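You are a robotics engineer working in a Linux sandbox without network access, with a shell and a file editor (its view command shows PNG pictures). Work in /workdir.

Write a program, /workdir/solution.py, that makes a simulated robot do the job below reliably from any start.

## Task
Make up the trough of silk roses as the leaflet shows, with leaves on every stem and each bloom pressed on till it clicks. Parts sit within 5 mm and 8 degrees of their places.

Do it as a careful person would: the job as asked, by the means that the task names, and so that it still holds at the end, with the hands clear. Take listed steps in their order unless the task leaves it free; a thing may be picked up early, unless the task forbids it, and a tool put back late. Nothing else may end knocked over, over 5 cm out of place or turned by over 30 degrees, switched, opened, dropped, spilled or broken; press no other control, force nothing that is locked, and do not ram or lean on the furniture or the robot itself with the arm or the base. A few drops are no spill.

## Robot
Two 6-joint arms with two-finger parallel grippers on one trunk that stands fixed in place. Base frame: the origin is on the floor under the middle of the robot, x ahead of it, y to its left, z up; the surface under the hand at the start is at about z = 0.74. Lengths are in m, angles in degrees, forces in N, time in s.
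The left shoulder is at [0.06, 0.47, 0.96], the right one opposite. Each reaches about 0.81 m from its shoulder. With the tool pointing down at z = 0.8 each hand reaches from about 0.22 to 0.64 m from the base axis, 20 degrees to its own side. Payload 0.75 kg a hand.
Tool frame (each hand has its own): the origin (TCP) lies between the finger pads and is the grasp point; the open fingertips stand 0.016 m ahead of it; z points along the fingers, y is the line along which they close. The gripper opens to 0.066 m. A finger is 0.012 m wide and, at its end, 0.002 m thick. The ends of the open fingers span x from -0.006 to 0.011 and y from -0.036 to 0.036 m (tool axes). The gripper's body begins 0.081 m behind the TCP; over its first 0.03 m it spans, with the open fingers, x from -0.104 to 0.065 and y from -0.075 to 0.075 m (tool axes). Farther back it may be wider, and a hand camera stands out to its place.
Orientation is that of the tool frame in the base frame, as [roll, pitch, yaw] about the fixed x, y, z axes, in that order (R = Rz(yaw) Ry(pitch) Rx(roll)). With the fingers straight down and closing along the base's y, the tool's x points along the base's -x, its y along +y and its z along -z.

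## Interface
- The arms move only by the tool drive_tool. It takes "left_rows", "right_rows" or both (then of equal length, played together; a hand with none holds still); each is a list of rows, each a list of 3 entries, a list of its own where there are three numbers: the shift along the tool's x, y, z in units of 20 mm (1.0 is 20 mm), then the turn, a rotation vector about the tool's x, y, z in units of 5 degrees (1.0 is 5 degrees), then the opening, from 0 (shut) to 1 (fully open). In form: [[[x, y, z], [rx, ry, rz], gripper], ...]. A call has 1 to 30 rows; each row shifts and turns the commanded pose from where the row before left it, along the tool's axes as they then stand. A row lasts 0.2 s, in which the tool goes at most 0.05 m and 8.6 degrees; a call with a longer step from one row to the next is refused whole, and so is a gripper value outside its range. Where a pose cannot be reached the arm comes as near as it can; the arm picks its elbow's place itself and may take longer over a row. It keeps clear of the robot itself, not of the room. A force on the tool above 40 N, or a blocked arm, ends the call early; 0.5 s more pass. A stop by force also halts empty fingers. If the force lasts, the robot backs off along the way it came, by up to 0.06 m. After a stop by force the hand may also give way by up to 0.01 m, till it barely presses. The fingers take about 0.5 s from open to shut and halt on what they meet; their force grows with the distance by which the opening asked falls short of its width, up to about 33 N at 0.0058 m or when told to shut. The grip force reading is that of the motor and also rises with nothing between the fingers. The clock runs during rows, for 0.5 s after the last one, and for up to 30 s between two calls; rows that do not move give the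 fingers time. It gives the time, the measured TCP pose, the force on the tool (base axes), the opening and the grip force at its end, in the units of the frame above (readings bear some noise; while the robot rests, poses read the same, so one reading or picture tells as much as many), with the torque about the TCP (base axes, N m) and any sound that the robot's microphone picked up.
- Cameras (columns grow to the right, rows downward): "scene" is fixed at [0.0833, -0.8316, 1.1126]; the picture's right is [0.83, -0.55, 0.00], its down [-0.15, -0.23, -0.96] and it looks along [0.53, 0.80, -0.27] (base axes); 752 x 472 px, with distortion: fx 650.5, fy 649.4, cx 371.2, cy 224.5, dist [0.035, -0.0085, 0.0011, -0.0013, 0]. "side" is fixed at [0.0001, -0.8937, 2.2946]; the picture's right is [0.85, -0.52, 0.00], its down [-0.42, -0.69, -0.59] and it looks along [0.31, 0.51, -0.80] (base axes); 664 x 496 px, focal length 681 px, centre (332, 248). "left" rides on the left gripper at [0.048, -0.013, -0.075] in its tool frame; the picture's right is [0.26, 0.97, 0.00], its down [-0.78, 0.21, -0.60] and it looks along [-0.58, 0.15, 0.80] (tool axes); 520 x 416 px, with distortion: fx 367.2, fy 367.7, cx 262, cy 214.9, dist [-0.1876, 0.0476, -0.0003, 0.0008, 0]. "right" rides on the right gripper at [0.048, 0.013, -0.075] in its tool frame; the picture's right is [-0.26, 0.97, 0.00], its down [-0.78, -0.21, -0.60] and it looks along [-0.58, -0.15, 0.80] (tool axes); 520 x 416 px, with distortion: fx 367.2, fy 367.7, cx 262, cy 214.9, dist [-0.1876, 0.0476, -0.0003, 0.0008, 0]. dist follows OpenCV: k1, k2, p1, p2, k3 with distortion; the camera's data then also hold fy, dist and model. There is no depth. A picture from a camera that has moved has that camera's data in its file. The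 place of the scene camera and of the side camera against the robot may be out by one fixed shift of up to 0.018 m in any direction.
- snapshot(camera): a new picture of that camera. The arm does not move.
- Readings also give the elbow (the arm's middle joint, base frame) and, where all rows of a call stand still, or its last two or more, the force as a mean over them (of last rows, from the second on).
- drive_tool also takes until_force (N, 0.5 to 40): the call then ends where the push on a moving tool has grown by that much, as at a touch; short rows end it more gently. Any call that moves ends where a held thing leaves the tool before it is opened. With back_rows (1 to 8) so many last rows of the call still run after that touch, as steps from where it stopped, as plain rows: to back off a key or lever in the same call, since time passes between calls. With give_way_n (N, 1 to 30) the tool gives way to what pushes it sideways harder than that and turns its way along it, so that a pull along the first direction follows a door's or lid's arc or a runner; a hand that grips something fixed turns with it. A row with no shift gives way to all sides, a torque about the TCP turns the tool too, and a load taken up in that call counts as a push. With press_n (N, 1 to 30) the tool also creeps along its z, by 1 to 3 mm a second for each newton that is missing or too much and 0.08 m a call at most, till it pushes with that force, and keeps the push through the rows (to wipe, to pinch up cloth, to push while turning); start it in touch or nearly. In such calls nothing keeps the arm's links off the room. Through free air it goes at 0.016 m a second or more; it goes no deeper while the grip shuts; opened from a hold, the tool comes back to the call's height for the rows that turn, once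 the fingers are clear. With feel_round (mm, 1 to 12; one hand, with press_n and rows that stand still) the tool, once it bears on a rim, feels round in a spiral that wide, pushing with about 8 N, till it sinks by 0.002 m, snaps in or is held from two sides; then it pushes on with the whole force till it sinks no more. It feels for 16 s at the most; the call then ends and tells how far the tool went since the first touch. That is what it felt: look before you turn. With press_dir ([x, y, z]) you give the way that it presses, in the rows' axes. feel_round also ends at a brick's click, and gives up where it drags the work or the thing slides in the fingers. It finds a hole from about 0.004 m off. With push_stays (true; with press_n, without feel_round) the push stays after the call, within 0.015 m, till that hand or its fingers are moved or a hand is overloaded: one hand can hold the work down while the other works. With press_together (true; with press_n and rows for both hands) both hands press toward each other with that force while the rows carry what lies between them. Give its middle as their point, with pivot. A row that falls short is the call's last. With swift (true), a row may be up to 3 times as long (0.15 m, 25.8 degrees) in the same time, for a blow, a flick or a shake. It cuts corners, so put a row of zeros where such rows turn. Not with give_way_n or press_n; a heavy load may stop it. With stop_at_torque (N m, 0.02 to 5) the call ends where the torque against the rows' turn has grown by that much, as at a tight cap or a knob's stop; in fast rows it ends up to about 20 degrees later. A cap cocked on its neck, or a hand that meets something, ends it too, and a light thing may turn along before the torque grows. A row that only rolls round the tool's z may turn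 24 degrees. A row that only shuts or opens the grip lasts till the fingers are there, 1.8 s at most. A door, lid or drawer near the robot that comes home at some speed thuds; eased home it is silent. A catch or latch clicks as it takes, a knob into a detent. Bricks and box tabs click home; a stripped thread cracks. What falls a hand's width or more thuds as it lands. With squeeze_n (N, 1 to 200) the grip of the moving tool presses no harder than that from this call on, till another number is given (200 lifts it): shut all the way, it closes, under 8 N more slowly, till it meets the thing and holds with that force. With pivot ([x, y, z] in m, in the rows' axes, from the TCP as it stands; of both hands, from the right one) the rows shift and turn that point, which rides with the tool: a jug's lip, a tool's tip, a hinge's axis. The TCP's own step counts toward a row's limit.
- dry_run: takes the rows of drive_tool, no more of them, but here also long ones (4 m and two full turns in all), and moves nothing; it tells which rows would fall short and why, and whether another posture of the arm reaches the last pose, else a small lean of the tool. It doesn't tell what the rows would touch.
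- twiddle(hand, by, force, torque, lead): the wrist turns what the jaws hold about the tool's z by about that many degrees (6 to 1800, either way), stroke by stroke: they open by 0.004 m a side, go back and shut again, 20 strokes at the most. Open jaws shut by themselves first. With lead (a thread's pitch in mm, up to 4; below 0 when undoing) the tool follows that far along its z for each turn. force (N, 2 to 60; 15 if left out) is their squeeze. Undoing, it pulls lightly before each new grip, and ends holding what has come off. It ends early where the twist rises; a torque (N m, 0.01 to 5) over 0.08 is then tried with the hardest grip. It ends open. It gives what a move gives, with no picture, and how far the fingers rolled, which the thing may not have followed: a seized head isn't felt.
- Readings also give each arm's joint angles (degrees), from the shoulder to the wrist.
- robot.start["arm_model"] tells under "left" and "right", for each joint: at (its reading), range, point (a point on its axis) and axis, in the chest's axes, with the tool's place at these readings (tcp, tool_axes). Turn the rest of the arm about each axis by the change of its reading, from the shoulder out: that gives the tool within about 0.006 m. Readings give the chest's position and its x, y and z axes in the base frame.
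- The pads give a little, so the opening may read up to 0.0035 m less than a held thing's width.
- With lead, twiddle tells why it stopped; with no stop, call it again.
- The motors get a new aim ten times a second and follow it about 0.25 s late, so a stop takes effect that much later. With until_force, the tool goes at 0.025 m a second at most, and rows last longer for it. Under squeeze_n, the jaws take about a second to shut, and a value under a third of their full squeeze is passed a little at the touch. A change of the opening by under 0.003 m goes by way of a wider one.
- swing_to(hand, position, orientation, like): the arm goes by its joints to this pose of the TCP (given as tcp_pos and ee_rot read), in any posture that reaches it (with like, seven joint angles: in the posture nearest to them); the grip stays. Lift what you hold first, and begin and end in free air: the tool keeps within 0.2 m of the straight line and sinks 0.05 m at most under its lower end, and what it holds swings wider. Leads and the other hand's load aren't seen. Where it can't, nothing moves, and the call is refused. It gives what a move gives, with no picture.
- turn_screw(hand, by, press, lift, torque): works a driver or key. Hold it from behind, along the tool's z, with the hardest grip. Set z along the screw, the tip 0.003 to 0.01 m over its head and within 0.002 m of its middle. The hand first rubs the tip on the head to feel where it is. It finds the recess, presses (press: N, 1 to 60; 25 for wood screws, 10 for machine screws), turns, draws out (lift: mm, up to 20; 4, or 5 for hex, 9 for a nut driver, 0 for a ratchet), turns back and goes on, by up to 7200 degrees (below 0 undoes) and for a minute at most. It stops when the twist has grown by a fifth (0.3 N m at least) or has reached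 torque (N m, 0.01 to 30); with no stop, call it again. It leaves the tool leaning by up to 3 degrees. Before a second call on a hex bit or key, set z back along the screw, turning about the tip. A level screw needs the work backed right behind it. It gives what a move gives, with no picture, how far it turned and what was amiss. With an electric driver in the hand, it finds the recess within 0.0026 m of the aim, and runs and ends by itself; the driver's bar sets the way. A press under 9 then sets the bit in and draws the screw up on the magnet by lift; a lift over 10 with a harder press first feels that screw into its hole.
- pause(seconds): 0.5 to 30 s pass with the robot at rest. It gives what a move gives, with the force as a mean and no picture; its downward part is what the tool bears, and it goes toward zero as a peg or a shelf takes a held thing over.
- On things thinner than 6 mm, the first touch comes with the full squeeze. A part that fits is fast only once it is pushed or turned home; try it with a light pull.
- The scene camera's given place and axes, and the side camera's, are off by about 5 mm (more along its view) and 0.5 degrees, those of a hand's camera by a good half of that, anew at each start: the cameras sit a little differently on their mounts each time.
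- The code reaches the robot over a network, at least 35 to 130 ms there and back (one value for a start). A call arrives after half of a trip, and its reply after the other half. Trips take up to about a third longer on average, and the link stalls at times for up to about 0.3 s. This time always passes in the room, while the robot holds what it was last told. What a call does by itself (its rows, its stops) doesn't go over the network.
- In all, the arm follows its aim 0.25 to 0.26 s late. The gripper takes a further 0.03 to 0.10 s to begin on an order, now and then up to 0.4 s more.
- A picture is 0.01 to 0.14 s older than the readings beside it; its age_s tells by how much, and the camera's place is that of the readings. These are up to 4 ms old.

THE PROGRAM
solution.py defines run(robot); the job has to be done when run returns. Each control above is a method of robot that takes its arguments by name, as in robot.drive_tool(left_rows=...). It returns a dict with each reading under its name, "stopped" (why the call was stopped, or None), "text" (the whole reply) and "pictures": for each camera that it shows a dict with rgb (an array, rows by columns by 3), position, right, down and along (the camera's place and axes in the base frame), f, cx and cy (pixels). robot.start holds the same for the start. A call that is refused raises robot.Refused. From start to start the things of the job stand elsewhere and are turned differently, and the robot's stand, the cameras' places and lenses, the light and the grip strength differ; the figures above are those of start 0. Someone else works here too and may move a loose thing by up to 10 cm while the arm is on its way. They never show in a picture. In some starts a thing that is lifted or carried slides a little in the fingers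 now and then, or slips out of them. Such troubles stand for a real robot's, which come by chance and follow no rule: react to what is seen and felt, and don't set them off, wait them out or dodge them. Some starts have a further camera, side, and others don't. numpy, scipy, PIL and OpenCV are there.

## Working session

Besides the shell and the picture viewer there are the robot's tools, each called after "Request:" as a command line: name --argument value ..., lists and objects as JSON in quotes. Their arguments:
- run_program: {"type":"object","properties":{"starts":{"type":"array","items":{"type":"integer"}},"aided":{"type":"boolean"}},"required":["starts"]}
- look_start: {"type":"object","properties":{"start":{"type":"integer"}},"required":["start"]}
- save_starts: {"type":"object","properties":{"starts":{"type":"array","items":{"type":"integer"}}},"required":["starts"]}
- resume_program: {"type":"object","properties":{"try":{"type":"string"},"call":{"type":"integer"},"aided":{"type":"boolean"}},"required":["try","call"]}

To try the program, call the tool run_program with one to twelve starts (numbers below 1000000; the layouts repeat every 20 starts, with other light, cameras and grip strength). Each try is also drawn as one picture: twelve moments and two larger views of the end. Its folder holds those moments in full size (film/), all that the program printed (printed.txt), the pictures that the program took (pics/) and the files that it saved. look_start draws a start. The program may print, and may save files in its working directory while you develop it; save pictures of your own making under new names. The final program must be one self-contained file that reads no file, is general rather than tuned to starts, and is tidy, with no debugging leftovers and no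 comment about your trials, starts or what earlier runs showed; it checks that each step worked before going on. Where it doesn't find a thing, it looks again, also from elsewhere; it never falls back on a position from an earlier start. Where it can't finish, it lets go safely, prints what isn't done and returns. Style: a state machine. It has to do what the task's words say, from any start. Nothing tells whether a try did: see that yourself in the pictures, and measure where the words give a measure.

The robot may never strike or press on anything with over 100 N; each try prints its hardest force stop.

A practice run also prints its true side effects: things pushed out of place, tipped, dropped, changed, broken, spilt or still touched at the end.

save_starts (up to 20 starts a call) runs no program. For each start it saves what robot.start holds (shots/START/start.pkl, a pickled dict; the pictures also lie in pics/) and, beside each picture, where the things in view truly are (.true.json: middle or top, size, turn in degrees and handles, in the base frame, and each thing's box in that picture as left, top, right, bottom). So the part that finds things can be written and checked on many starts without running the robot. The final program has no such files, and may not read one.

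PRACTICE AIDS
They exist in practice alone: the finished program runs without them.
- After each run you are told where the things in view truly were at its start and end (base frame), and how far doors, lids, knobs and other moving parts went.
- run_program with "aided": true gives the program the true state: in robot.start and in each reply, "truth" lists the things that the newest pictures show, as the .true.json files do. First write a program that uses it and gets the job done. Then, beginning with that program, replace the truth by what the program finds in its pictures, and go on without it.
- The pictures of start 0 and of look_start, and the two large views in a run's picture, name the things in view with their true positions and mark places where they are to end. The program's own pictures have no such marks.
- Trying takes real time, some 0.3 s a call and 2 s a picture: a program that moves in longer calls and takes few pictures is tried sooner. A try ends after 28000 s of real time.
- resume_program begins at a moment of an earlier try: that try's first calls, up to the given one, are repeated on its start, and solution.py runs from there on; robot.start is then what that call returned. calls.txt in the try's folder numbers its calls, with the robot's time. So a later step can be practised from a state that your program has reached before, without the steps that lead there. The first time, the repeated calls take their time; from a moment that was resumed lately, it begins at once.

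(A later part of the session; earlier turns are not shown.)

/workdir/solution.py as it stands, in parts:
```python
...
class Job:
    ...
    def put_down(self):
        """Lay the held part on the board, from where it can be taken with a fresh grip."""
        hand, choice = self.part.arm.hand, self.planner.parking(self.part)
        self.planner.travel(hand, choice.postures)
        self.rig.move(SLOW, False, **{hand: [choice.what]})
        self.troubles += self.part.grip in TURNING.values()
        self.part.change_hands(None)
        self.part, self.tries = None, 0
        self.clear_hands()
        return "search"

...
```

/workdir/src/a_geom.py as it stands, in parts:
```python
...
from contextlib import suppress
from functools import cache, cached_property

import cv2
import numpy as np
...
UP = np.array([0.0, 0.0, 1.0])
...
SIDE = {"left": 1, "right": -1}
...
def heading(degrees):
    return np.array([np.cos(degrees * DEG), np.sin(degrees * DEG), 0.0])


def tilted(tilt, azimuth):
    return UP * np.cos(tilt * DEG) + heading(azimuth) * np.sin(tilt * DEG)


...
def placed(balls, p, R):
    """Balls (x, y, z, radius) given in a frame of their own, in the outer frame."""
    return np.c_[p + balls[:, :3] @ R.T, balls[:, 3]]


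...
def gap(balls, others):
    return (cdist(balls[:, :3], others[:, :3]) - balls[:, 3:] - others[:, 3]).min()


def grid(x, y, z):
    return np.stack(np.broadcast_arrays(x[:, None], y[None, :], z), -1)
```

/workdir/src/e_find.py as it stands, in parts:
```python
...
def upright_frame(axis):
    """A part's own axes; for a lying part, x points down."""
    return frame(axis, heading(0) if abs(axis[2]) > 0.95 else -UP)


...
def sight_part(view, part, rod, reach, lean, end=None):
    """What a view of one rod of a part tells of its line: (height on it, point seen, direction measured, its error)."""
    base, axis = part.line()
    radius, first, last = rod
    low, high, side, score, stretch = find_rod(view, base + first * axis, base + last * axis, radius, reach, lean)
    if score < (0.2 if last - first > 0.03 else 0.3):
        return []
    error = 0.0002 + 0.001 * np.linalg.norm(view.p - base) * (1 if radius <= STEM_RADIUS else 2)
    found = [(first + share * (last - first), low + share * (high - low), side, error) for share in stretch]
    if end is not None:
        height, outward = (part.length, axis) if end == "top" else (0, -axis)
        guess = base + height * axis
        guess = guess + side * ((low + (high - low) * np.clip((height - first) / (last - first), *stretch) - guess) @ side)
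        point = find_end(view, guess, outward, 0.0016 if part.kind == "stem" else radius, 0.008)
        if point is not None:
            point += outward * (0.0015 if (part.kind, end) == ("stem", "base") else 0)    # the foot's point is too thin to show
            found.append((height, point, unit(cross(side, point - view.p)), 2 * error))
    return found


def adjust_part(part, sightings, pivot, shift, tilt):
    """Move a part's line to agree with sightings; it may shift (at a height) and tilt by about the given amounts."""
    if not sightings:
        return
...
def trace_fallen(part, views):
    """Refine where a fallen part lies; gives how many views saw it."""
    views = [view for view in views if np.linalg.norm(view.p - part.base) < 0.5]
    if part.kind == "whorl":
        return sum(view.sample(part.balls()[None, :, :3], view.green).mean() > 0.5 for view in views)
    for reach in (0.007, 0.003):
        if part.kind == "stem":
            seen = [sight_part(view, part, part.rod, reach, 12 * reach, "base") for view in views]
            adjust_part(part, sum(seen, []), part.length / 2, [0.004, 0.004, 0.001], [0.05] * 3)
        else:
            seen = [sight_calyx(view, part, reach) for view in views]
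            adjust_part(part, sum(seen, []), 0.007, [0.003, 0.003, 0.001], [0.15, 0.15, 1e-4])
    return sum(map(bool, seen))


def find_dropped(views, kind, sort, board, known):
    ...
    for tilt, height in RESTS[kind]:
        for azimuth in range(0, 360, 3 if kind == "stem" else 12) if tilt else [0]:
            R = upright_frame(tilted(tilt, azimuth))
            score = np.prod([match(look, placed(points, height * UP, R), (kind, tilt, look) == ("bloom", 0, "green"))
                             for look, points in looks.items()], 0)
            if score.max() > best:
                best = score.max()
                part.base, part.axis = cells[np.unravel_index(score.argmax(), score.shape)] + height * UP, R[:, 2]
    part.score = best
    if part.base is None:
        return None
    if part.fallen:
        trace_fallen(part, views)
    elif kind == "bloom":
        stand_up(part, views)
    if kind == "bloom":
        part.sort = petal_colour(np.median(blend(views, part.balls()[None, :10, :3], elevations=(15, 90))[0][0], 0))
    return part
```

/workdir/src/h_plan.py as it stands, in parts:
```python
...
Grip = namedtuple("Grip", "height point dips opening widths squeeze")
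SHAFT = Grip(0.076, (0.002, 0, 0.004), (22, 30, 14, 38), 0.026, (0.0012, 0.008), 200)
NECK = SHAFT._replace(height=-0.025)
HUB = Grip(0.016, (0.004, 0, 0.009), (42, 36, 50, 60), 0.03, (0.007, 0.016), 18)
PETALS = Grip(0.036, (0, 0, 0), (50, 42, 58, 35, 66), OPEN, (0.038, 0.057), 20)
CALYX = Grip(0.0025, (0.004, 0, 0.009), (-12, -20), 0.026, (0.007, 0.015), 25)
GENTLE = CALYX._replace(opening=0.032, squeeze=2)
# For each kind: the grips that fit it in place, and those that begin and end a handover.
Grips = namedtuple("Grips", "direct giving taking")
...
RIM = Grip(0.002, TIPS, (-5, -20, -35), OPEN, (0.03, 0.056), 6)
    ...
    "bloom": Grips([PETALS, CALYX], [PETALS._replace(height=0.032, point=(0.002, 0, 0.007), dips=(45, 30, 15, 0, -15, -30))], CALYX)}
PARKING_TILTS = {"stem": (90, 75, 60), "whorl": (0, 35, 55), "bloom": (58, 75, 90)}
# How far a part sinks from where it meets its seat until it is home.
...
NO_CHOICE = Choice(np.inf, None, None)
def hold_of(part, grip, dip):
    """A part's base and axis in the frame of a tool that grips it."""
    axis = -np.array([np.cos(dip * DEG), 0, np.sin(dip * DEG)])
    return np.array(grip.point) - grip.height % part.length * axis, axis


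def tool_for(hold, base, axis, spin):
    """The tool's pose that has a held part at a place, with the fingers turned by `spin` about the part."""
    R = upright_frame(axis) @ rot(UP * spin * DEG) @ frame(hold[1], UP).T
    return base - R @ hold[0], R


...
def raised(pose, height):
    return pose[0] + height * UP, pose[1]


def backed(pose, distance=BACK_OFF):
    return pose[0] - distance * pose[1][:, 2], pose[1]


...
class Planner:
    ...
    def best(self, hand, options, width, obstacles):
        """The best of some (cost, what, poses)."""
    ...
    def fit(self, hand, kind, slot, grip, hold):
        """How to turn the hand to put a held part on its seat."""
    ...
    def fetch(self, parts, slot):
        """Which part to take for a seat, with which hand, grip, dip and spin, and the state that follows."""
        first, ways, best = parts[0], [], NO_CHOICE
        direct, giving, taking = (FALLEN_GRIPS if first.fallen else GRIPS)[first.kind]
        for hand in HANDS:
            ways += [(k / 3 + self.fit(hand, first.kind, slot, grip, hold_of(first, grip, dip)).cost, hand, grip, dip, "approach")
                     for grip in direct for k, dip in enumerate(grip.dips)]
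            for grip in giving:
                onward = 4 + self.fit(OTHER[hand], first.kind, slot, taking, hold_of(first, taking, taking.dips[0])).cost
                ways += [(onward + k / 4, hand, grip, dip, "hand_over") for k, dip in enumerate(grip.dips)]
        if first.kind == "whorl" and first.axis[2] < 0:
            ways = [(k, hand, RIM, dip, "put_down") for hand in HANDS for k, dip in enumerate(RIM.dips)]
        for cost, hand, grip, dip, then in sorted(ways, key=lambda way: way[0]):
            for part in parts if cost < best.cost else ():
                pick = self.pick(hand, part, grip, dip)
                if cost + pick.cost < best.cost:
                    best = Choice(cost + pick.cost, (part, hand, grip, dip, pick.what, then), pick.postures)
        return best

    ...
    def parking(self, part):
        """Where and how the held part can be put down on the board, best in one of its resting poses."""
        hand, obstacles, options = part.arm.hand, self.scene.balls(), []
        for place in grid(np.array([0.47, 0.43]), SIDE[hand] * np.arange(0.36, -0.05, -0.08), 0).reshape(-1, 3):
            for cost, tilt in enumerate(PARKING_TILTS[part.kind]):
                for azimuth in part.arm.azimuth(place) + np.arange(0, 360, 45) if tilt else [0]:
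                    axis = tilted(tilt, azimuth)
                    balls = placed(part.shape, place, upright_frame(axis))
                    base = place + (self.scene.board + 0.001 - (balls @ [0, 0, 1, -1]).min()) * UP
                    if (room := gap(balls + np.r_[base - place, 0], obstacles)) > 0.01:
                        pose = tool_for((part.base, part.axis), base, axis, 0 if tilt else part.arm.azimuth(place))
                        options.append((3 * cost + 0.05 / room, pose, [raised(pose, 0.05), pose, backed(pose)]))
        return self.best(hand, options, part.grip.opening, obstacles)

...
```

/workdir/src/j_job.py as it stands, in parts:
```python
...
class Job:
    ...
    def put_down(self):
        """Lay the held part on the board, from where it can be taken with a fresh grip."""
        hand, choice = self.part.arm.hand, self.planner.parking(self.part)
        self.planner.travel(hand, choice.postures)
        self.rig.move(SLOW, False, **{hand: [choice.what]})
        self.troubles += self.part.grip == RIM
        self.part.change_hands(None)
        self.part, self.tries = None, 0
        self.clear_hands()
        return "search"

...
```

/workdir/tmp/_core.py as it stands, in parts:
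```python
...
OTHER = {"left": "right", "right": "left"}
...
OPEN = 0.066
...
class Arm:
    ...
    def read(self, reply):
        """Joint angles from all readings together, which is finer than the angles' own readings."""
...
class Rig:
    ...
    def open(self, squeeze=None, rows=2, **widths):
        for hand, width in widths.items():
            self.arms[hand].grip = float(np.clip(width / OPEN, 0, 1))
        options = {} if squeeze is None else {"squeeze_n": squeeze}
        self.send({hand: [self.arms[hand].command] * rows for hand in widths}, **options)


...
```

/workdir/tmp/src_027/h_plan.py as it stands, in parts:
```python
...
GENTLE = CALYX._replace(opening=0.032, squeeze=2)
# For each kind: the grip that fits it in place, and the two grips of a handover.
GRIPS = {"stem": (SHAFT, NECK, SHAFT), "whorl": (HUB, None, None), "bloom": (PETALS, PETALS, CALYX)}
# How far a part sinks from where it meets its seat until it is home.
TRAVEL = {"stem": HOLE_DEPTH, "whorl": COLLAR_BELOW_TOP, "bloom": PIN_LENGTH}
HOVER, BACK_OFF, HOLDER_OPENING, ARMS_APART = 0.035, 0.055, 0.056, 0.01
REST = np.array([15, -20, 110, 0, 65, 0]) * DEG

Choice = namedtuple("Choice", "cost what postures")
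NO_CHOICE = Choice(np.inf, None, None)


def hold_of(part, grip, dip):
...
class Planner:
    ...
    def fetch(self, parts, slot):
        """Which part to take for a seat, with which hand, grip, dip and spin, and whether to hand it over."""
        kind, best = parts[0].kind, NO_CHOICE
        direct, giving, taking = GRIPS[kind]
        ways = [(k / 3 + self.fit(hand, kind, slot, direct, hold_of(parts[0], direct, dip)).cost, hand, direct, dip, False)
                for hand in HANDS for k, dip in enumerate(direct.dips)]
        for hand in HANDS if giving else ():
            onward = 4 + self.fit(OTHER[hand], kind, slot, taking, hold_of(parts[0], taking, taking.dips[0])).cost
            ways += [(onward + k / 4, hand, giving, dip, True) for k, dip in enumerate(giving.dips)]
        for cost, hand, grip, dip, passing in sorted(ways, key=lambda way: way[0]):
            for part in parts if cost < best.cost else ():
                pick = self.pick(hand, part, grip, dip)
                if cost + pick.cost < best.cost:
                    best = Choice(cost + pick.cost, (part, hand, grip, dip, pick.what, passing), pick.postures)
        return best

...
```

```bash
cd /workdir; python - <<'E'
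p='src/h_plan.py'; s=open(p).read()
old=s[s.index("# For each kind: the grips that fit"):s.index("PARKING_TILTS =")]
new='''# For each kind: the grip that fits it in place, and the two grips of a handover.
Grips = namedtuple("Grips", "direct giving taking")
GRIPS = {"stem": Grips(SHAFT, NECK, SHAFT), "whorl": Grips(HUB, None, None), "bloom": Grips(PETALS, PETALS, CALYX)}
# What has fallen is taken nearer the fingertips; what lies upside down is first turned over and put down again.
TIPS = (0.002, 0, 0.0125)
FALLEN_GRIPS = {"stem": Grips(*(grip._replace(point=TIPS, dips=(0, 8)) for grip in (SHAFT, NECK)), SHAFT),
                "whorl": GRIPS["whorl"],
                "bloom": Grips(PETALS, PETALS._replace(height=0.032, point=(0.002, 0, 0.007), dips=(45, 30, 15, 0)), CALYX)}
TURNING = {"bloom": CALYX._replace(height=0.005, point=TIPS, dips=(-35, -50, -20)),
           "whorl": Grip(0.002, TIPS, (-20, -35, -50), OPEN, (0.03, 0.056), 6)}
'''
s=s.replace(old,new)
old=s[s.index("        first, ways, best = parts[0], [], NO_CHOICE"):s.index("        for cost, hand, grip, dip, then in sorted")]
new='''        kind, best = parts[0].kind, NO_CHOICE
        direct, giving, taking = (FALLEN_GRIPS if parts[0].fallen else GRIPS)[kind]
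        ways = [(k / 3 + self.fit(hand, kind, slot, direct, hold_of(parts[0], direct, dip)).cost, hand, direct, dip, "approach")
                for hand in HANDS for k, dip in enumerate(direct.dips)]
        for hand in HANDS if giving else ():
            onward = 4 + self.fit(OTHER[hand], kind, slot, taking, hold_of(parts[0], taking, taking.dips[0])).cost
            ways += [(onward + k / 4, hand, giving, dip, "hand_over") for k, dip in enumerate(giving.dips)]
        if parts[0].axis[2] < -0.5:
            ways = [(k, hand, TURNING[kind], dip, "put_down") for hand in HANDS for k, dip in enumerate(TURNING[kind].dips)]
'''
s=s.replace(old,new)
open(p,'w').write(s)
p='src/j_job.py'; s=open(p).read()
s=s.replace("self.part.grip == RIM","self.part.grip in TURNING.values()")
open(p,'w').write(s)
E
cd dev; python g2.py
```

```text
031.8 _0657_choose.pkl cream bloom [448.8 -27.5 753.8] 58 4 cost 7.1 ('right', 0.032, 15, 0, 'hand_over') [ 51.  57.  52. -15.  60.  52.] 0s
    meeting 3.1 (-12, np.int64(-85))
031.9 _0745_choose.pkl cream bloom [ 634.2 -206.5  788.3] 154 -56 cost 1.9 ('right', 0.005, -35, 30, 'put_down') [15. 59. 51. 35. 59. 80.] 1s
    parking 4.6 (array([ 427.6, -117.5,  778.8]), np.float64(75.0))
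031.9 _0824_choose.pkl cream bloom [ 634.5 -208.3  787.1] 154 14 cost 6.3 ('right', 0.005, -50, 90, 'put_down') [12. 58. 59. 54. 54. 49.] 1s
    parking 7.1 (array([ 427.7, -117.6,  785.6]), np.float64(90.0))
031.10 _0494_choose.pkl leaf whorl [542.5 225.  766. ] 140 -48 cost 14.9 ('left', 0.002, -50, 40, 'put_down') [ 35.  44.  81. -29.  48. -26.] 0s
    parking inf None
031.11 _0781_choose.pkl cream bloom [ 604.  -296.3  784.9] 153 118 cost 1.7 ('right', 0.005, -35, 350, 'put_down') [ 28.  49.  69. -34.  58. -82.] 1s
    parking 4.4 (array([430.5,  36.6, 778.8]), np.float64(75.0))
031.12 _0656_choose.pkl cream bloom [ 498.9 -121.5  785.9] 153 35 cost 4.1 ('right', 0.005, -50, 300, 'put_down') [ 51.  59.  51. -35.  78. -24.] 1s
    parking 7.0 (array([430.5,  36.8, 785.5]), np.float64(90.0))
031.9 _0624_choose.pkl cream bloom [482.1 -78.5 753.7] 58 90 cost 8.7 ('right', 0.032, 30, 350, 'hand_over') [ 47.  58.  50.  -6.  66. -34.] 1s
    meeting 3.1 (-12, np.int64(-85))
[[-175.  175.]
 [-104.   70.]
 [   2.  178.]
 [-175.  175.]
 [-105.  126.]
 [-175.  175.]]
```

```bash
cd /workdir; sed -i 's/"whorl": (0, 35, 55)/"whorl": (0, 35, 55, 70)/' src/h_plan.py; cd dev; python g2.py | grep -A1 whorl; cd ..; dev/mk.sh dev/x10.py
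```

```text
031.10 _0494_choose.pkl leaf whorl [542.5 225.  766. ] 140 -48 cost 14.9 ('left', 0.002, -50, 40, 'put_down') [ 35.  44.  81. -29.  48. -26.] 0s
    parking inf None
```

Request:
run_program --starts '[8,9,11,12,16,17]' --aided true

```text
start 8: the program ran to its end; ended at 1598 s after 841 calls; force stops 0; side effects: none; picture: runs/032_start8/film.png
truly, at the start (base frame, m): stoneware trough middle [0.58, 0.01, 0.778], turned -90.0 degrees; green stem holder middle [0.46, 0.01, 0.776], turned -90.0 degrees; short stem middle [0.55, 0.343, 0.822], turned -90.0 degrees; leaf whorl middle [0.47, 0.405, 0.758], turned -90.0 degrees; medium stem middle [0.551, 0.417, 0.838], turned -90.0 degrees; leaf whorl middle [0.47, 0.33, 0.758], turned -73.0 degrees; long stem middle [0.618, 0.415, 0.853], turned -90.0 degrees; leaf whorl middle [0.47, 0.255, 0.758], turned -56.0 degrees; long stem middle [0.621, 0.271, 0.852], turned -90.0 degrees; leaf whorl middle [0.44, -0.235, 0.758], turned -39.0 degrees; medium stem middle [0.621, 0.345, 0.838], turned -90.0 degrees; leaf whorl middle [0.44, -0.31, 0.758], turned -22.0 degrees; short stem middle [0.55, 0.271, 0.822], turned -90.0 degrees; leaf whorl middle [0.44, -0.385, 0.758], turned -5.0 degrees; cream rose bloom middle [0.621, -0.235, 0.782], turned -90.0 degrees; red rose bloom middle [0.536, -0.388, 0.782], turned -40.0 degrees
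truly, at the end (base frame, m): stoneware trough middle [0.58, 0.01, 0.778], turned -90.0 degrees; green stem holder middle [0.579, 0.011, 0.796], turned -90.0 degrees; short stem middle [0.579, 0.16, 0.853], turned -93.0 degrees; leaf whorl middle [0.579, 0.04, 0.949], turned -135.0 degrees; medium stem middle [0.577, 0.101, 0.868], turned -104.0 degrees; leaf whorl middle [0.576, 0.102, 0.919], turned -95.0 degrees; long stem middle [0.579, 0.04, 0.883], turned -105.0 degrees; leaf whorl middle [0.578, 0.161, 0.889], turned -102.0 degrees; long stem middle [0.577, -0.018, 0.883], turned -100.0 degrees; leaf whorl middle [0.58, -0.139, 0.889], turned -8.0 degrees; medium stem middle [0.579, -0.077, 0.868], turned 110.0 degrees; leaf whorl middle [0.579, -0.076, 0.919], turned 0.0 degrees; short stem middle [0.58, -0.139, 0.853], turned -171.0 degrees; leaf whorl middle [0.576, -0.016, 0.949], turned 60.0 degrees; cream rose bloom middle [0.621, -0.235, 0.782], turned -90.0 degrees; red rose bloom middle [0.536, -0.388, 0.782], turned -40.0 degrees
left 6 t 1597.6

start 9: the program ran to its end; ended at 1901 s after 997 calls; force stops 0; side effects: rt leaves4 is still touched; picture: runs/032_start9/film.png
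truly, at the start (base frame, m): stoneware trough middle [0.58, 0.01, 0.778], turned -90.0 degrees; green stem holder middle [0.46, 0.01, 0.776], turned -90.0 degrees; short stem middle [0.55, 0.343, 0.822], turned -90.0 degrees; leaf whorl middle [0.47, 0.405, 0.758], turned -90.0 degrees; medium stem middle [0.552, 0.416, 0.838], turned -90.0 degrees; leaf whorl middle [0.47, 0.33, 0.758], turned -73.0 degrees; long stem middle [0.618, 0.415, 0.853], turned -90.0 degrees; leaf whorl middle [0.47, 0.255, 0.758], turned -56.0 degrees; long stem middle [0.621, 0.271, 0.852], turned -90.0 degrees; leaf whorl middle [0.44, -0.235, 0.758], turned -39.0 degrees; medium stem middle [0.622, 0.344, 0.838], turned -90.0 degrees; leaf whorl middle [0.44, -0.31, 0.758], turned -22.0 degrees; short stem middle [0.55, 0.271, 0.822], turned -90.0 degrees; leaf whorl middle [0.44, -0.385, 0.758], turned -5.0 degrees; cream rose bloom middle [0.621, -0.235, 0.782], turned -90.0 degrees; red rose bloom middle [0.536, -0.388, 0.782], turned -40.0 degrees
truly, at the end (base frame, m): stoneware trough middle [0.581, 0.01, 0.778], turned -90.0 degrees; green stem holder middle [0.582, 0.012, 0.798], turned -90.0 degrees; short stem middle [0.588, 0.163, 0.855], turned -93.0 degrees; leaf whorl middle [0.601, 0.037, 0.949], turned -140.0 degrees; medium stem middle [0.59, 0.1, 0.87], turned -97.0 degrees; leaf whorl middle [0.597, 0.099, 0.92], turned -89.0 degrees; long stem middle [0.592, 0.039, 0.884], turned -109.0 degrees; leaf whorl middle [0.592, 0.164, 0.89], turned -101.0 degrees; long stem middle [0.593, -0.018, 0.884], turned -99.0 degrees; leaf whorl middle [0.595, -0.075, 0.92], turned -29.0 degrees; medium stem middle [0.59, -0.077, 0.87], turned 120.0 degrees; leaf whorl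 middle [0.597, -0.134, 0.889], turned 32.0 degrees; short stem middle [0.591, -0.136, 0.854], turned -150.0 degrees; leaf whorl middle [0.601, -0.017, 0.949], turned 63.0 degrees; cream rose bloom middle [0.649, -0.211, 0.768], turned -145.0 degrees; red rose bloom middle [0.536, -0.388, 0.782], turned -40.0 degrees
left 5 t 1901.3

start 11: the program ran to its end; ended at 1169 s after 641 calls; force stops 0; side effects: rt leaves3 is still touched; picture: runs/032_start11/film.png
truly, at the start (base frame, m): stoneware trough middle [0.58, 0.01, 0.778], turned -90.0 degrees; green stem holder middle [0.46, 0.01, 0.776], turned -90.0 degrees; short stem middle [0.55, 0.343, 0.822], turned -90.0 degrees; leaf whorl middle [0.47, 0.405, 0.758], turned -90.0 degrees; medium stem middle [0.552, 0.416, 0.838], turned -90.0 degrees; leaf whorl middle [0.47, 0.33, 0.758], turned -73.0 degrees; long stem middle [0.618, 0.415, 0.853], turned -90.0 degrees; leaf whorl middle [0.47, 0.255, 0.758], turned -56.0 degrees; long stem middle [0.621, 0.271, 0.852], turned -90.0 degrees; leaf whorl middle [0.44, -0.235, 0.758], turned -39.0 degrees; medium stem middle [0.622, 0.344, 0.838], turned -90.0 degrees; leaf whorl middle [0.44, -0.31, 0.758], turned -22.0 degrees; short stem middle [0.55, 0.271, 0.822], turned -90.0 degrees; leaf whorl middle [0.44, -0.385, 0.758], turned -5.0 degrees; cream rose bloom middle [0.621, -0.235, 0.782], turned -90.0 degrees; red rose bloom middle [0.536, -0.388, 0.782], turned -40.0 degrees
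truly, at the end (base frame, m): stoneware trough middle [0.58, 0.01, 0.778], turned -90.0 degrees; green stem holder middle [0.579, 0.01, 0.796], turned -90.0 degrees; short stem middle [0.579, 0.16, 0.853], turned -93.0 degrees; leaf whorl middle [0.47, 0.405, 0.758], turned -90.0 degrees; medium stem middle [0.577, 0.098, 0.868], turned -99.0 degrees; leaf whorl middle [0.579, 0.159, 0.889], turned -117.0 degrees; long stem middle [0.578, 0.042, 0.883], turned -101.0 degrees; leaf whorl middle [0.47, 0.255, 0.758], turned -56.0 degrees; long stem middle [0.577, -0.02, 0.883], turned -113.0 degrees; leaf whorl middle [0.579, -0.142, 0.929], turned 3.0 degrees; medium stem middle [0.579, -0.081, 0.868], turned 116.0 degrees; leaf whorl middle [0.44, -0.31, 0.758], turned -22.0 degrees; short stem middle [0.582, -0.139, 0.853], turned -172.0 degrees; leaf whorl middle [0.44, -0.385, 0.758], turned -5.0 degrees; cream rose bloom middle [0.621, -0.235, 0.782], turned -90.0 degrees; red rose bloom middle [0.536, -0.388, 0.782], turned -40.0 degrees
left 11 t 1169.2

start 12: the program ran to its end; ended at 2058 s after 1110 calls; force stops 0; side effects: none; picture: runs/032_start12/film.png
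truly, at the start (base frame, m): stoneware trough middle [0.58, 0.01, 0.778], turned -90.0 degrees; green stem holder middle [0.46, 0.01, 0.776], turned -90.0 degrees; short stem middle [0.55, 0.343, 0.822], turned -90.0 degrees; leaf whorl middle [0.47, 0.405, 0.758], turned -90.0 degrees; medium stem middle [0.552, 0.416, 0.838], turned -90.0 degrees; leaf whorl middle [0.47, 0.33, 0.758], turned -73.0 degrees; long stem middle [0.618, 0.415, 0.853], turned -90.0 degrees; leaf whorl middle [0.47, 0.255, 0.758], turned -56.0 degrees; long stem middle [0.621, 0.271, 0.852], turned -90.0 degrees; leaf whorl middle [0.44, -0.235, 0.758], turned -39.0 degrees; medium stem middle [0.622, 0.344, 0.838], turned -90.0 degrees; leaf whorl middle [0.44, -0.31, 0.758], turned -22.0 degrees; short stem middle [0.55, 0.271, 0.822], turned -90.0 degrees; leaf whorl middle [0.44, -0.385, 0.758], turned -5.0 degrees; cream rose bloom middle [0.621, -0.235, 0.782], turned -90.0 degrees; red rose bloom middle [0.536, -0.388, 0.782], turned -40.0 degrees
truly, at the end (base frame, m): stoneware trough middle [0.582, 0.01, 0.778], turned -89.0 degrees; green stem holder middle [0.583, 0.012, 0.796], turned -90.0 degrees; short stem middle [0.58, 0.16, 0.853], turned -93.0 degrees; leaf whorl middle [0.58, 0.159, 0.889], turned -70.0 degrees; medium stem middle [0.584, 0.103, 0.868], turned -99.0 degrees; leaf whorl middle [0.585, 0.104, 0.919], turned -60.0 degrees; long stem middle [0.582, 0.042, 0.883], turned -108.0 degrees; leaf whorl middle [0.582, 0.042, 0.949], turned -96.0 degrees; long stem middle [0.582, -0.02, 0.883], turned -90.0 degrees; leaf whorl middle [0.581, -0.136, 0.889], turned 4.0 degrees; medium stem middle [0.584, -0.08, 0.868], turned 117.0 degrees; leaf whorl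 middle [0.585, -0.082, 0.919], turned 1.0 degrees; short stem middle [0.582, -0.137, 0.853], turned -166.0 degrees; leaf whorl middle [0.582, -0.022, 0.949], turned 62.0 degrees; cream rose bloom middle [0.614, -0.213, 0.77], turned -94.0 degrees; red rose bloom middle [0.536, -0.388, 0.782], turned -40.0 degrees
left 5 t 2057.6

start 16: the program ran to its end; ended at 1860 s after 1004 calls; force stops 0; side effects: rt bloom5 is still touched; picture: runs/032_start16/film.png
truly, at the start (base frame, m): stoneware trough middle [0.58, 0.01, 0.778], turned -90.0 degrees; green stem holder middle [0.46, 0.01, 0.776], turned -90.0 degrees; short stem middle [0.55, 0.343, 0.822], turned -90.0 degrees; leaf whorl middle [0.47, 0.405, 0.758], turned -90.0 degrees; medium stem middle [0.552, 0.416, 0.838], turned -90.0 degrees; leaf whorl middle [0.47, 0.33, 0.758], turned -73.0 degrees; long stem middle [0.618, 0.415, 0.853], turned -90.0 degrees; leaf whorl middle [0.47, 0.255, 0.758], turned -56.0 degrees; long stem middle [0.621, 0.271, 0.852], turned -90.0 degrees; leaf whorl middle [0.44, -0.235, 0.758], turned -39.0 degrees; medium stem middle [0.622, 0.344, 0.838], turned -90.0 degrees; leaf whorl middle [0.44, -0.31, 0.758], turned -22.0 degrees; short stem middle [0.55, 0.271, 0.822], turned -90.0 degrees; leaf whorl middle [0.44, -0.385, 0.758], turned -5.0 degrees; cream rose bloom middle [0.621, -0.235, 0.782], turned -90.0 degrees; red rose bloom middle [0.536, -0.388, 0.782], turned -40.0 degrees
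truly, at the end (base frame, m): stoneware trough middle [0.581, 0.01, 0.778], turned -90.0 degrees; green stem holder middle [0.581, 0.01, 0.796], turned -89.0 degrees; short stem middle [0.579, 0.159, 0.853], turned -93.0 degrees; leaf whorl middle [0.58, 0.04, 0.949], turned -143.0 degrees; medium stem middle [0.58, 0.101, 0.868], turned -96.0 degrees; leaf whorl middle [0.58, 0.101, 0.919], turned -90.0 degrees; long stem middle [0.58, 0.041, 0.883], turned -101.0 degrees; leaf whorl middle [0.578, 0.158, 0.889], turned -24.0 degrees; long stem middle [0.581, -0.02, 0.883], turned -98.0 degrees; leaf whorl middle [0.581, -0.14, 0.889], turned -9.0 degrees; medium stem middle [0.58, -0.078, 0.868], turned 115.0 degrees; leaf whorl middle [0.578, -0.078, 0.919], turned 33.0 degrees; short stem middle [0.582, -0.14, 0.853], turned -170.0 degrees; leaf whorl middle [0.581, -0.019, 0.949], turned 60.0 degrees; cream rose bloom middle [0.579, 0.158, 0.935], turned -11.0 degrees; red rose bloom middle [0.536, -0.388, 0.782], turned -40.0 degrees
left 5 t 1859.7

start 17: the program ran to its end; ended at 1174 s after 633 calls; force stops 0; side effects: rt leaves5 is still touched; picture: runs/032_start17/film.png
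truly, at the start (base frame, m): stoneware trough middle [0.58, 0.01, 0.778], turned -90.0 degrees; green stem holder middle [0.46, 0.01, 0.776], turned -90.0 degrees; short stem middle [0.55, 0.343, 0.822], turned -90.0 degrees; leaf whorl middle [0.47, 0.405, 0.758], turned -90.0 degrees; medium stem middle [0.552, 0.416, 0.838], turned -90.0 degrees; leaf whorl middle [0.47, 0.33, 0.758], turned -73.0 degrees; long stem middle [0.618, 0.415, 0.853], turned -90.0 degrees; leaf whorl middle [0.47, 0.255, 0.758], turned -56.0 degrees; long stem middle [0.621, 0.271, 0.852], turned -90.0 degrees; leaf whorl middle [0.44, -0.235, 0.758], turned -39.0 degrees; medium stem middle [0.622, 0.344, 0.838], turned -90.0 degrees; leaf whorl middle [0.44, -0.31, 0.758], turned -22.0 degrees; short stem middle [0.55, 0.271, 0.822], turned -90.0 degrees; leaf whorl middle [0.44, -0.385, 0.758], turned -5.0 degrees; cream rose bloom middle [0.621, -0.235, 0.782], turned -90.0 degrees; red rose bloom middle [0.536, -0.388, 0.782], turned -40.0 degrees
truly, at the end (base frame, m): stoneware trough middle [0.58, 0.01, 0.778], turned -90.0 degrees; green stem holder middle [0.579, 0.009, 0.796], turned -90.0 degrees; short stem middle [0.578, 0.159, 0.853], turned -94.0 degrees; leaf whorl middle [0.579, 0.159, 0.889], turned -164.0 degrees; medium stem middle [0.579, 0.1, 0.868], turned -101.0 degrees; leaf whorl middle [0.579, 0.099, 0.919], turned -61.0 degrees; long stem middle [0.579, 0.039, 0.883], turned -109.0 degrees; leaf whorl middle [0.58, 0.039, 0.949], turned -82.0 degrees; long stem middle [0.581, -0.019, 0.883], turned -99.0 degrees; leaf whorl middle [0.58, -0.082, 0.919], turned -28.0 degrees; medium stem middle [0.58, -0.081, 0.868], turned 113.0 degrees; leaf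 whorl middle [0.58, -0.14, 0.889], turned 30.0 degrees; short stem middle [0.579, -0.141, 0.853], turned -172.0 degrees; leaf whorl middle [0.464, -0.217, 0.809], turned 91.0 degrees; cream rose bloom middle [0.621, -0.235, 0.782], turned -90.0 degrees; red rose bloom middle [0.536, -0.388, 0.782], turned -40.0 degrees
left 7 t 1173.9
```

```bash
cd /workdir; for s in 8 9 11 12 16 17; do echo "== $s"; awk '/INJECT/{f=1} f' runs/032_start$s/log.txt | grep -E "INJECT|FOUND|PRINT|put_down|Traceback|Error|choose->pick.*(32|pass put)|stopped" | cut -c1-170; done
```

```text
== 8
INJECT ('whorl', 'leaf', 1) [0.506 0.2   0.874]
PRINT approach: the held thing left the tool
465 choose->pick t=875 cpu 0.8 ('whorl', 'leaf', 4) cost 2.5 from [ 0.44 -0.31] right dip 42 spin 2 pass approach q [ 40.  12. 144.  58. -32. -29.]
INJECT ('bloom', 'cream', 0) [ 0.446 -0.025  0.981]
PRINT hand_over: the held thing left the tool
FOUND cream bloom 0.22 [452.7 -25.7   4.4] 58 -39
PRINT hand_over: the left hand missed the cream bloom
671 recover->put_down t=1299 cpu 0.3 w 0.0511 hold [-9.4 -4.6 -0.4] dip 14.4 
   call 682 drive_tool t 1306.1 | stopped in row 10 (right hand): the held thing left the tool; the commanded pose is now the measured one | ['heard: thud', 'stopped in r
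PRINT put_down: stopped in row 10 (right hand): the held thing left the tool; the commanded pose is now the measured one
679 put_down->recover t=1306 cpu 0.7 w 0.0248 hold [-9.4 -4.6 -0.4] dip 14.4 
FOUND cream bloom 0.11 [539.7 -94.    2.9] 58 -117
PRINT choose: no cream bloom can be reached
FOUND cream bloom 0.13 [540.2 -95.7   3.3] 58 -133
PRINT choose: no cream bloom can be reached
== 9
INJECT ('whorl', 'leaf', 2) [0.509 0.334 0.832]
PRINT approach: the held thing left the tool
480 choose->pick t=858 cpu 0.6 ('whorl', 'leaf', 2) cost 3.8 from [0.507 0.332] left dip 42 spin 4 pass approach q [ 33.  18. 133.  60. -29. -34.]
INJECT ('bloom', 'cream', 0) [ 0.482 -0.082  0.939]
PRINT hand_over: the held thing left the tool
FOUND cream bloom 0.15 [480.  -77.    4.4] 58 94
626 choose->pick t=1123 cpu 0.6 ('bloom', 'cream', 0) cost 6.4 from [ 0.48  -0.077] left dip 66 spin 340 pass approach q [ 47.  47.  70.  25.  32. 104.]
INJECT ('bloom', 'cream', 5) [ 0.593 -0.153  0.977]
PRINT approach: the held thing left the tool
FOUND cream bloom 0.18 [ 650.7 -221.3   37.3] 153 95
746 choose->pick t=1364 cpu 0.6 ('bloom', 'cream', 5) cost 5.2 from [ 0.651 -0.221] right dip -50 spin 300 pass put_down q [  27.   39.   80.  -19.   29. -105.]
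PRINT pick: the right arm can't reach [ 0.639 -0.242  0.812]
FOUND cream bloom 0.19 [ 650.9 -221.6   37.5] 153 106
827 choose->pick t=1526 cpu 0.7 ('bloom', 'cream', 5) cost 4.3 from [ 0.651 -0.222] right dip -50 spin 310 pass put_down q [  26.   41.   75.  -10.   36. -116.]
PRINT pick: the right arm can't reach [ 0.639 -0.238  0.814]
FOUND cream bloom 0.2 [ 650.5 -221.2   37.2] 153 95
908 choose->pick t=1689 cpu 0.7 ('bloom', 'cream', 5) cost 5.2 from [ 0.65  -0.221] right dip -50 spin 300 pass put_down q [  27.   39.   80.  -19.   29. -105.]
PRINT pick: the right arm can't reach [ 0.639 -0.241  0.812]
FOUND cream bloom 0.15 [ 651.8 -221.3   37.4] 153 103
989 choose->pick t=1852 cpu 0.7 ('bloom', 'cream', 5) cost 4.3 from [ 0.652 -0.221] right dip -50 spin 310 pass put_down q [  27.   42.   73.  -14.   38. -109.]
PRINT pick: the right hand missed the cream bloom
== 11
INJECT ('whorl', 'leaf', 5) [ 0.452 -0.229  0.804]
PRINT approach: the held thing left the tool
PRINT pick: the leaf whorl isn't where it was
PRINT press: the leaf whorl won't go home
PRINT press: the leaf whorl won't go home
PRINT press: the leaf whorl won't go home
== 12
INJECT ('whorl', 'leaf', 2) [0.503 0.123 0.89 ]
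PRINT approach: the held thing left the tool
495 choose->pick t=881 cpu 0.6 ('whorl', 'leaf', 2) cost 3.7 from [0.504 0.124] left dip 42 spin -3 pass approach q [ 53.  32. 105. -75.  35. 115.]
INJECT ('bloom', 'cream', 0) [ 0.523 -0.208  0.894]
PRINT hand_over: the held thing left the tool
FOUND cream bloom 0.13 [ 508.3 -196.7    4.6] 58 81
PRINT hand_over: the left hand missed the cream bloom
666 recover->put_down t=1231 cpu 0.2 w 0.0465 hold [-9.6  2.3 -0. ] dip 14.4 
674 put_down->search t=1251 cpu 0.6 
FOUND cream bloom 0.16 [428.7 -48.5   3.7] 58 92
INJECT ('bloom', 'cream', 5) [ 0.613 -0.212  0.889]
PRINT approach: the held thing left the tool
PRINT choose: no cream bloom is found
PRINT choose: no cream bloom is found
PRINT choose: no cream bloom is found
PRINT choose: no cream bloom is found
== 16
INJECT ('whorl', 'leaf', 4) [ 0.484 -0.17   0.866]
PRINT approach: the held thing left the tool
INJECT ('bloom', 'cream', 0) [ 0.522 -0.177  0.881]
PRINT hand_over: the held thing left the tool
PRINT choose: no cream bloom is found
PRINT choose: no cream bloom is found
PRINT choose: no cream bloom is found
PRINT choose: no cream bloom is found
FOUND cream bloom 0.06 [ 533.  -170.8   33.7] 150 -77
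994 choose->pick t=1809 cpu 0.8 ('bloom', 'cream', 5) cost 5.0 from [ 0.533 -0.171] right dip -35 spin 80 pass put_down q [ 50.  32. 113.  78. -40. 102.]
PRINT pick: the right hand missed the cream bloom
== 17
INJECT ('whorl', 'leaf', 3) [ 0.521 -0.231  0.879]
PRINT approach: the held thing left the tool
PRINT pick: the leaf whorl isn't where it was
FOUND leaf whorl 0.9 [ 462.5 -217.5   17. ] 140 24
617 choose->pick t=1131 cpu 0.3 ('whorl', 'leaf', 3) cost 3.6 from [ 0.463 -0.218] right dip -50 spin 10 pass put_down q [28. 30. 85.  9. 64. 11.]
617 pick->put_down t=1165 cpu 0.3 w 0.0498 hold [-0.2  0.  -0. ] dip -50.2 
PRINT put_down: no posture of the right arm fits
625 put_down->recover t=1165 cpu 0.4 w 0.0498 hold [-0.2  0.  -0. ] dip -50.2 
625 recover->put_down t=1169 cpu 0.1 w 0.0498 hold [-0.2  0.  -0. ] dip -50.2 
PRINT put_down: no posture of the right arm fits
629 put_down->recover t=1169 cpu 0.4 w 0.0498 hold [-0.2  0.  -0. ] dip -50.2 
629 recover->put_down t=1174 cpu 0.1 w 0.0498 hold [-0.2  0.  -0. ] dip -50.2 
PRINT put_down: no posture of the right arm fits
633 put_down->recover t=1174 cpu 0.4 w 0.0498 hold [-0.2  0.  -0. ] dip -50.2 
```

```bash
cd /workdir; python - <<'E'
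p='src/e_find.py'; s=open(p).read()
s=s.replace("adjust_part(part, sum(seen, []), 0.007, [0.003, 0.003, 0.001], [0.15, 0.15, 1e-4])",
"""swing = 0.15 if len(views) > 1 else 1e-4
            adjust_part(part, sum(seen, []), 0.007, [0.003, 0.003, 0.001], [swing, swing, 1e-4])""")
s=s.replace("heading(0) if abs(axis[2]) > 0.95 else -UP","heading(0) if axis[2] > 0.95 else -UP")
s=s.replace("    part.score = best\n","")
s=s.replace("    return found\n\n\n\n\n# ----","    return found\n\n\n# ----")
if not s.endswith("\n\n\n"): s=s.rstrip("\n")+"\n\n\n"
open(p,'w').write(s)
p='src/h_plan.py'; s=open(p).read()
old=s[s.index("        for place in grid(np.array([0.47, 0.43])"):s.index("        return self.best(hand, options, part.grip.opening, obstacles)")]
new='''        places = grid(np.array([0.47, 0.43]), SIDE[hand] * np.arange(0.36, -0.05, -0.08), 0).reshape(-1, 3)
        for place, (rank, tilt), fall in product(places, enumerate(PARKING_TILTS[part.kind]), (0.001, 0.02)):
            for azimuth in part.arm.azimuth(place) + np.arange(0, 360, 45) if tilt else [0]:
                axis = tilted(tilt, azimuth)
                balls = placed(part.shape, place, upright_frame(axis))
                base = place + (self.scene.board - (balls @ [0, 0, 1, -1]).min()) * UP
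                if (room := gap(balls + np.r_[base - place, 0], obstacles)) > 0.01:
                    spin = 0 if tilt else part.arm.azimuth(place)
                    pose = raised(tool_for((part.base, part.axis), base, axis, spin), fall)
                    cost = 3 * rank + 500 * fall + 0.05 / room
                    options.append((cost, pose, [raised(pose, 0.05), pose, backed(pose)]))
'''
s=s.replace(old,new); open(p,'w').write(s)
p='src/a_geom.py'; s=open(p).read()
s=s.replace("from functools import cache, cached_property\n","from functools import cache, cached_property\nfrom itertools import product\n")
open(p,'w').write(s)
E
cd dev; python g2.py | grep -A1 -E "whorl|031.12"; cd ..; awk 'length>120{print FILENAME":"FNR": "length}' src/*.py | wc -l; awk 'length>120{print FILENAME":"FNR": "$0}' src/*.py; python -m pyflakes --version 2>&1; python -m black --version 2>&1 | head -1
```

```text
031.10 _0494_choose.pkl leaf whorl [542.5 225.  766. ] 140 -48 cost 14.9 ('left', 0.002, -50, 40, 'put_down') [ 35.  44.  81. -29.  48. -26.] 0s
    parking 19.9 (array([424.6, -32.6, 799.6]), np.float64(70.0))
--
031.12 _0656_choose.pkl cream bloom [ 498.9 -121.5  785.9] 153 35 cost 4.1 ('right', 0.005, -50, 300, 'put_down') [ 51.  59.  51. -35.  78. -24.] 1s
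    parking 7.5 (array([430.5,  36.8, 785.5]), np.float64(90.0))
31
src/b_arm.py:27:         finger += [[x, radius, z, radius] for x in np.linspace(-0.001 - 0.38 * back + radius, 0.008 + 0.35 * back - radius, 3)]
src/d_cal.py:141:         rows = {view: sorted((c for kind, c in self.rings_in(view) if kind == "eyelet"), key=lambda c: c[1]) for view in views}
src/e_find.py:74:     """The line of a rod near a guess as a view sees it: its ends, the way across, the score, and the stretch in sight."""
src/e_find.py:125:         guess = guess + side * ((low + (high - low) * np.clip((height - first) / (last - first), *stretch) - guess) @ side)
src/e_find.py:128:             point += outward * (0.0015 if (part.kind, end) == ("stem", "base") else 0)    # the foot's point is too thin to show
src/e_find.py:233:         seen = [[sight_part(view, stem, rod, reach, lean, "top" if rod is head and not crowned else None) for rod in rods]
src/e_find.py:238:         adjust_part(stem, [sight for some in seen for rod in some for sight in rod], HOLE_DEPTH / 2, [0.0015, 0.0015, 0.001], [0.025] * 3)
src/e_find.py:291:         rim, hollow = (weight * np.clip((0.004 - np.abs(beyond.max(-1) - at)) / step + 0.5, 0, 1) for at in (0.004, -0.004))
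src/e_find.py:406:         return {"green": rings((0.002, 0.002, 0.3), (0.002, 0.008, 0.3), (0.006, 0.014, 0.3), (0.011, 0.003, -1), (0, -0.006, -0.2)),
src/e_find.py:409:     shaft = [[0, y, z, weight / 24] for z in np.linspace(0.003, top - 0.005, 24) for y, weight in ((0, 1), (-0.008, -0.5), (0.008, -0.5))]
src/g_rig.py:124:         """Bring a point of each tool to where some poses near by have it. The wrist sticks and slips, so it stays still."""
src/h_plan.py:19:                 "bloom": Grips(PETALS, PETALS._replace(height=0.032, point=(0.002, 0, 0.007), dips=(45, 30, 15, 0)), CALYX)}
src/h_plan.py:98:         """The line along which a stem is let go: between its foot and its place, as the holder has play in the trough."""
src/h_plan.py:120:         for holes, half, top, radius in ((self.trough, (0.188, 0.034), -0.017, 0.014), (self.holes, (0.175, 0.02), 0, 0.012)):
src/h_plan.py:148:         return self.gaps(arm.balls(arm.q, arm.width, self.load(arm)), np.vstack([self.scene.balls(), self.other_arm(hand)])).min()
src/h_plan.py:156:             cost = ((max(0, 26 - wrist.min()) / 10) ** 2 + (twist.max() / 130) ** 4 + (max(0, 50 - elbow.min()) / 14) ** 2
src/h_plan.py:186:                 options.append((8 * (0.15 - offset) + (dip - 60) / 30, hold, [raised(start, 0.07), start, raised(end, 0.055), end]))
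src/h_plan.py:190:         """How to turn the hand to take a part from where it is; beside the board it may reach as much lower as the part lies."""
src/h_plan.py:214:         ways = [(k / 3 + self.fit(hand, kind, slot, direct, hold_of(parts[0], direct, dip)).cost, hand, direct, dip, "approach")
src/h_plan.py:220:             ways = [(k, hand, TURNING[kind], dip, "put_down") for hand in HANDS for k, dip in enumerate(TURNING[kind].dips)]
src/h_plan.py:267:         greens = np.reshape([ball for part in self.scene.parts if part.arm is None and (slot is None or part.slot != slot)
src/j_job.py:5: HIGH_LOOKS = [[49, -5, 115, 13, 37, 8], [6, -42, 145, 39, 60, 16], [46, 21, 74, -17, 74, 135], [-2, 26, 70, 20, 107, -2],
src/j_job.py:6:               [70, 18, 80, -14, 102, 26], [42, 28, 62, 4, 94, -26], [32, 33, 56, -9, 109, -58], [15, 43, 36, -3, 106, -120],
src/j_job.py:7:               [26, 36, 49, 12, 86, -99], [25, 36, 44, 25, 84, -118], [-3, -15, 125, 32, 48, -135], [22, -28, 133, -25, 55, -35]]
src/j_job.py:17: STAGES = {"stem": (0.009, 0.025, 0.04), "whorl": (0.008, 0.02, 0.041), "bloom": (0.007, 0.012, 0.015, 0.018, 0.021, 0.024, 0.027)}
src/j_job.py:66:         for postures in zip(self.looks(HIGH_LOOKS + LOW_LOOKS), self.looks(HIGH_LOOKS[6:] + HIGH_LOOKS[:6] + LOW_LOOKS)):
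src/j_job.py:241:                 adjust_part(part, sum(seen, []), part.grip.height % part.length, [0.002, 0.0004, 0.002], [tilt, 0.005, tilt])
src/j_job.py:291:         """Measure the stem at work; gives the views that show its top, if two do and one shows its newest part on it."""
src/j_job.py:394:         """Take a leaning rose lightly by its calyx. It tips a little as it is let go, so later tries aim against that."""
src/j_job.py:481:         missing = [f"{sort} {kind} in place {slot + 1}" for kind, sort, slot in STEPS if not self.scene.fitted(kind, slot)]
src/j_job.py:483:         missing = missing or [f"rose {slot + 1} upright" for slot in range(6) if np.linalg.norm(self.scene.lean(slot)) > 0.005]
python3.13: No module named pyflakes
python3.13: No module named black
```

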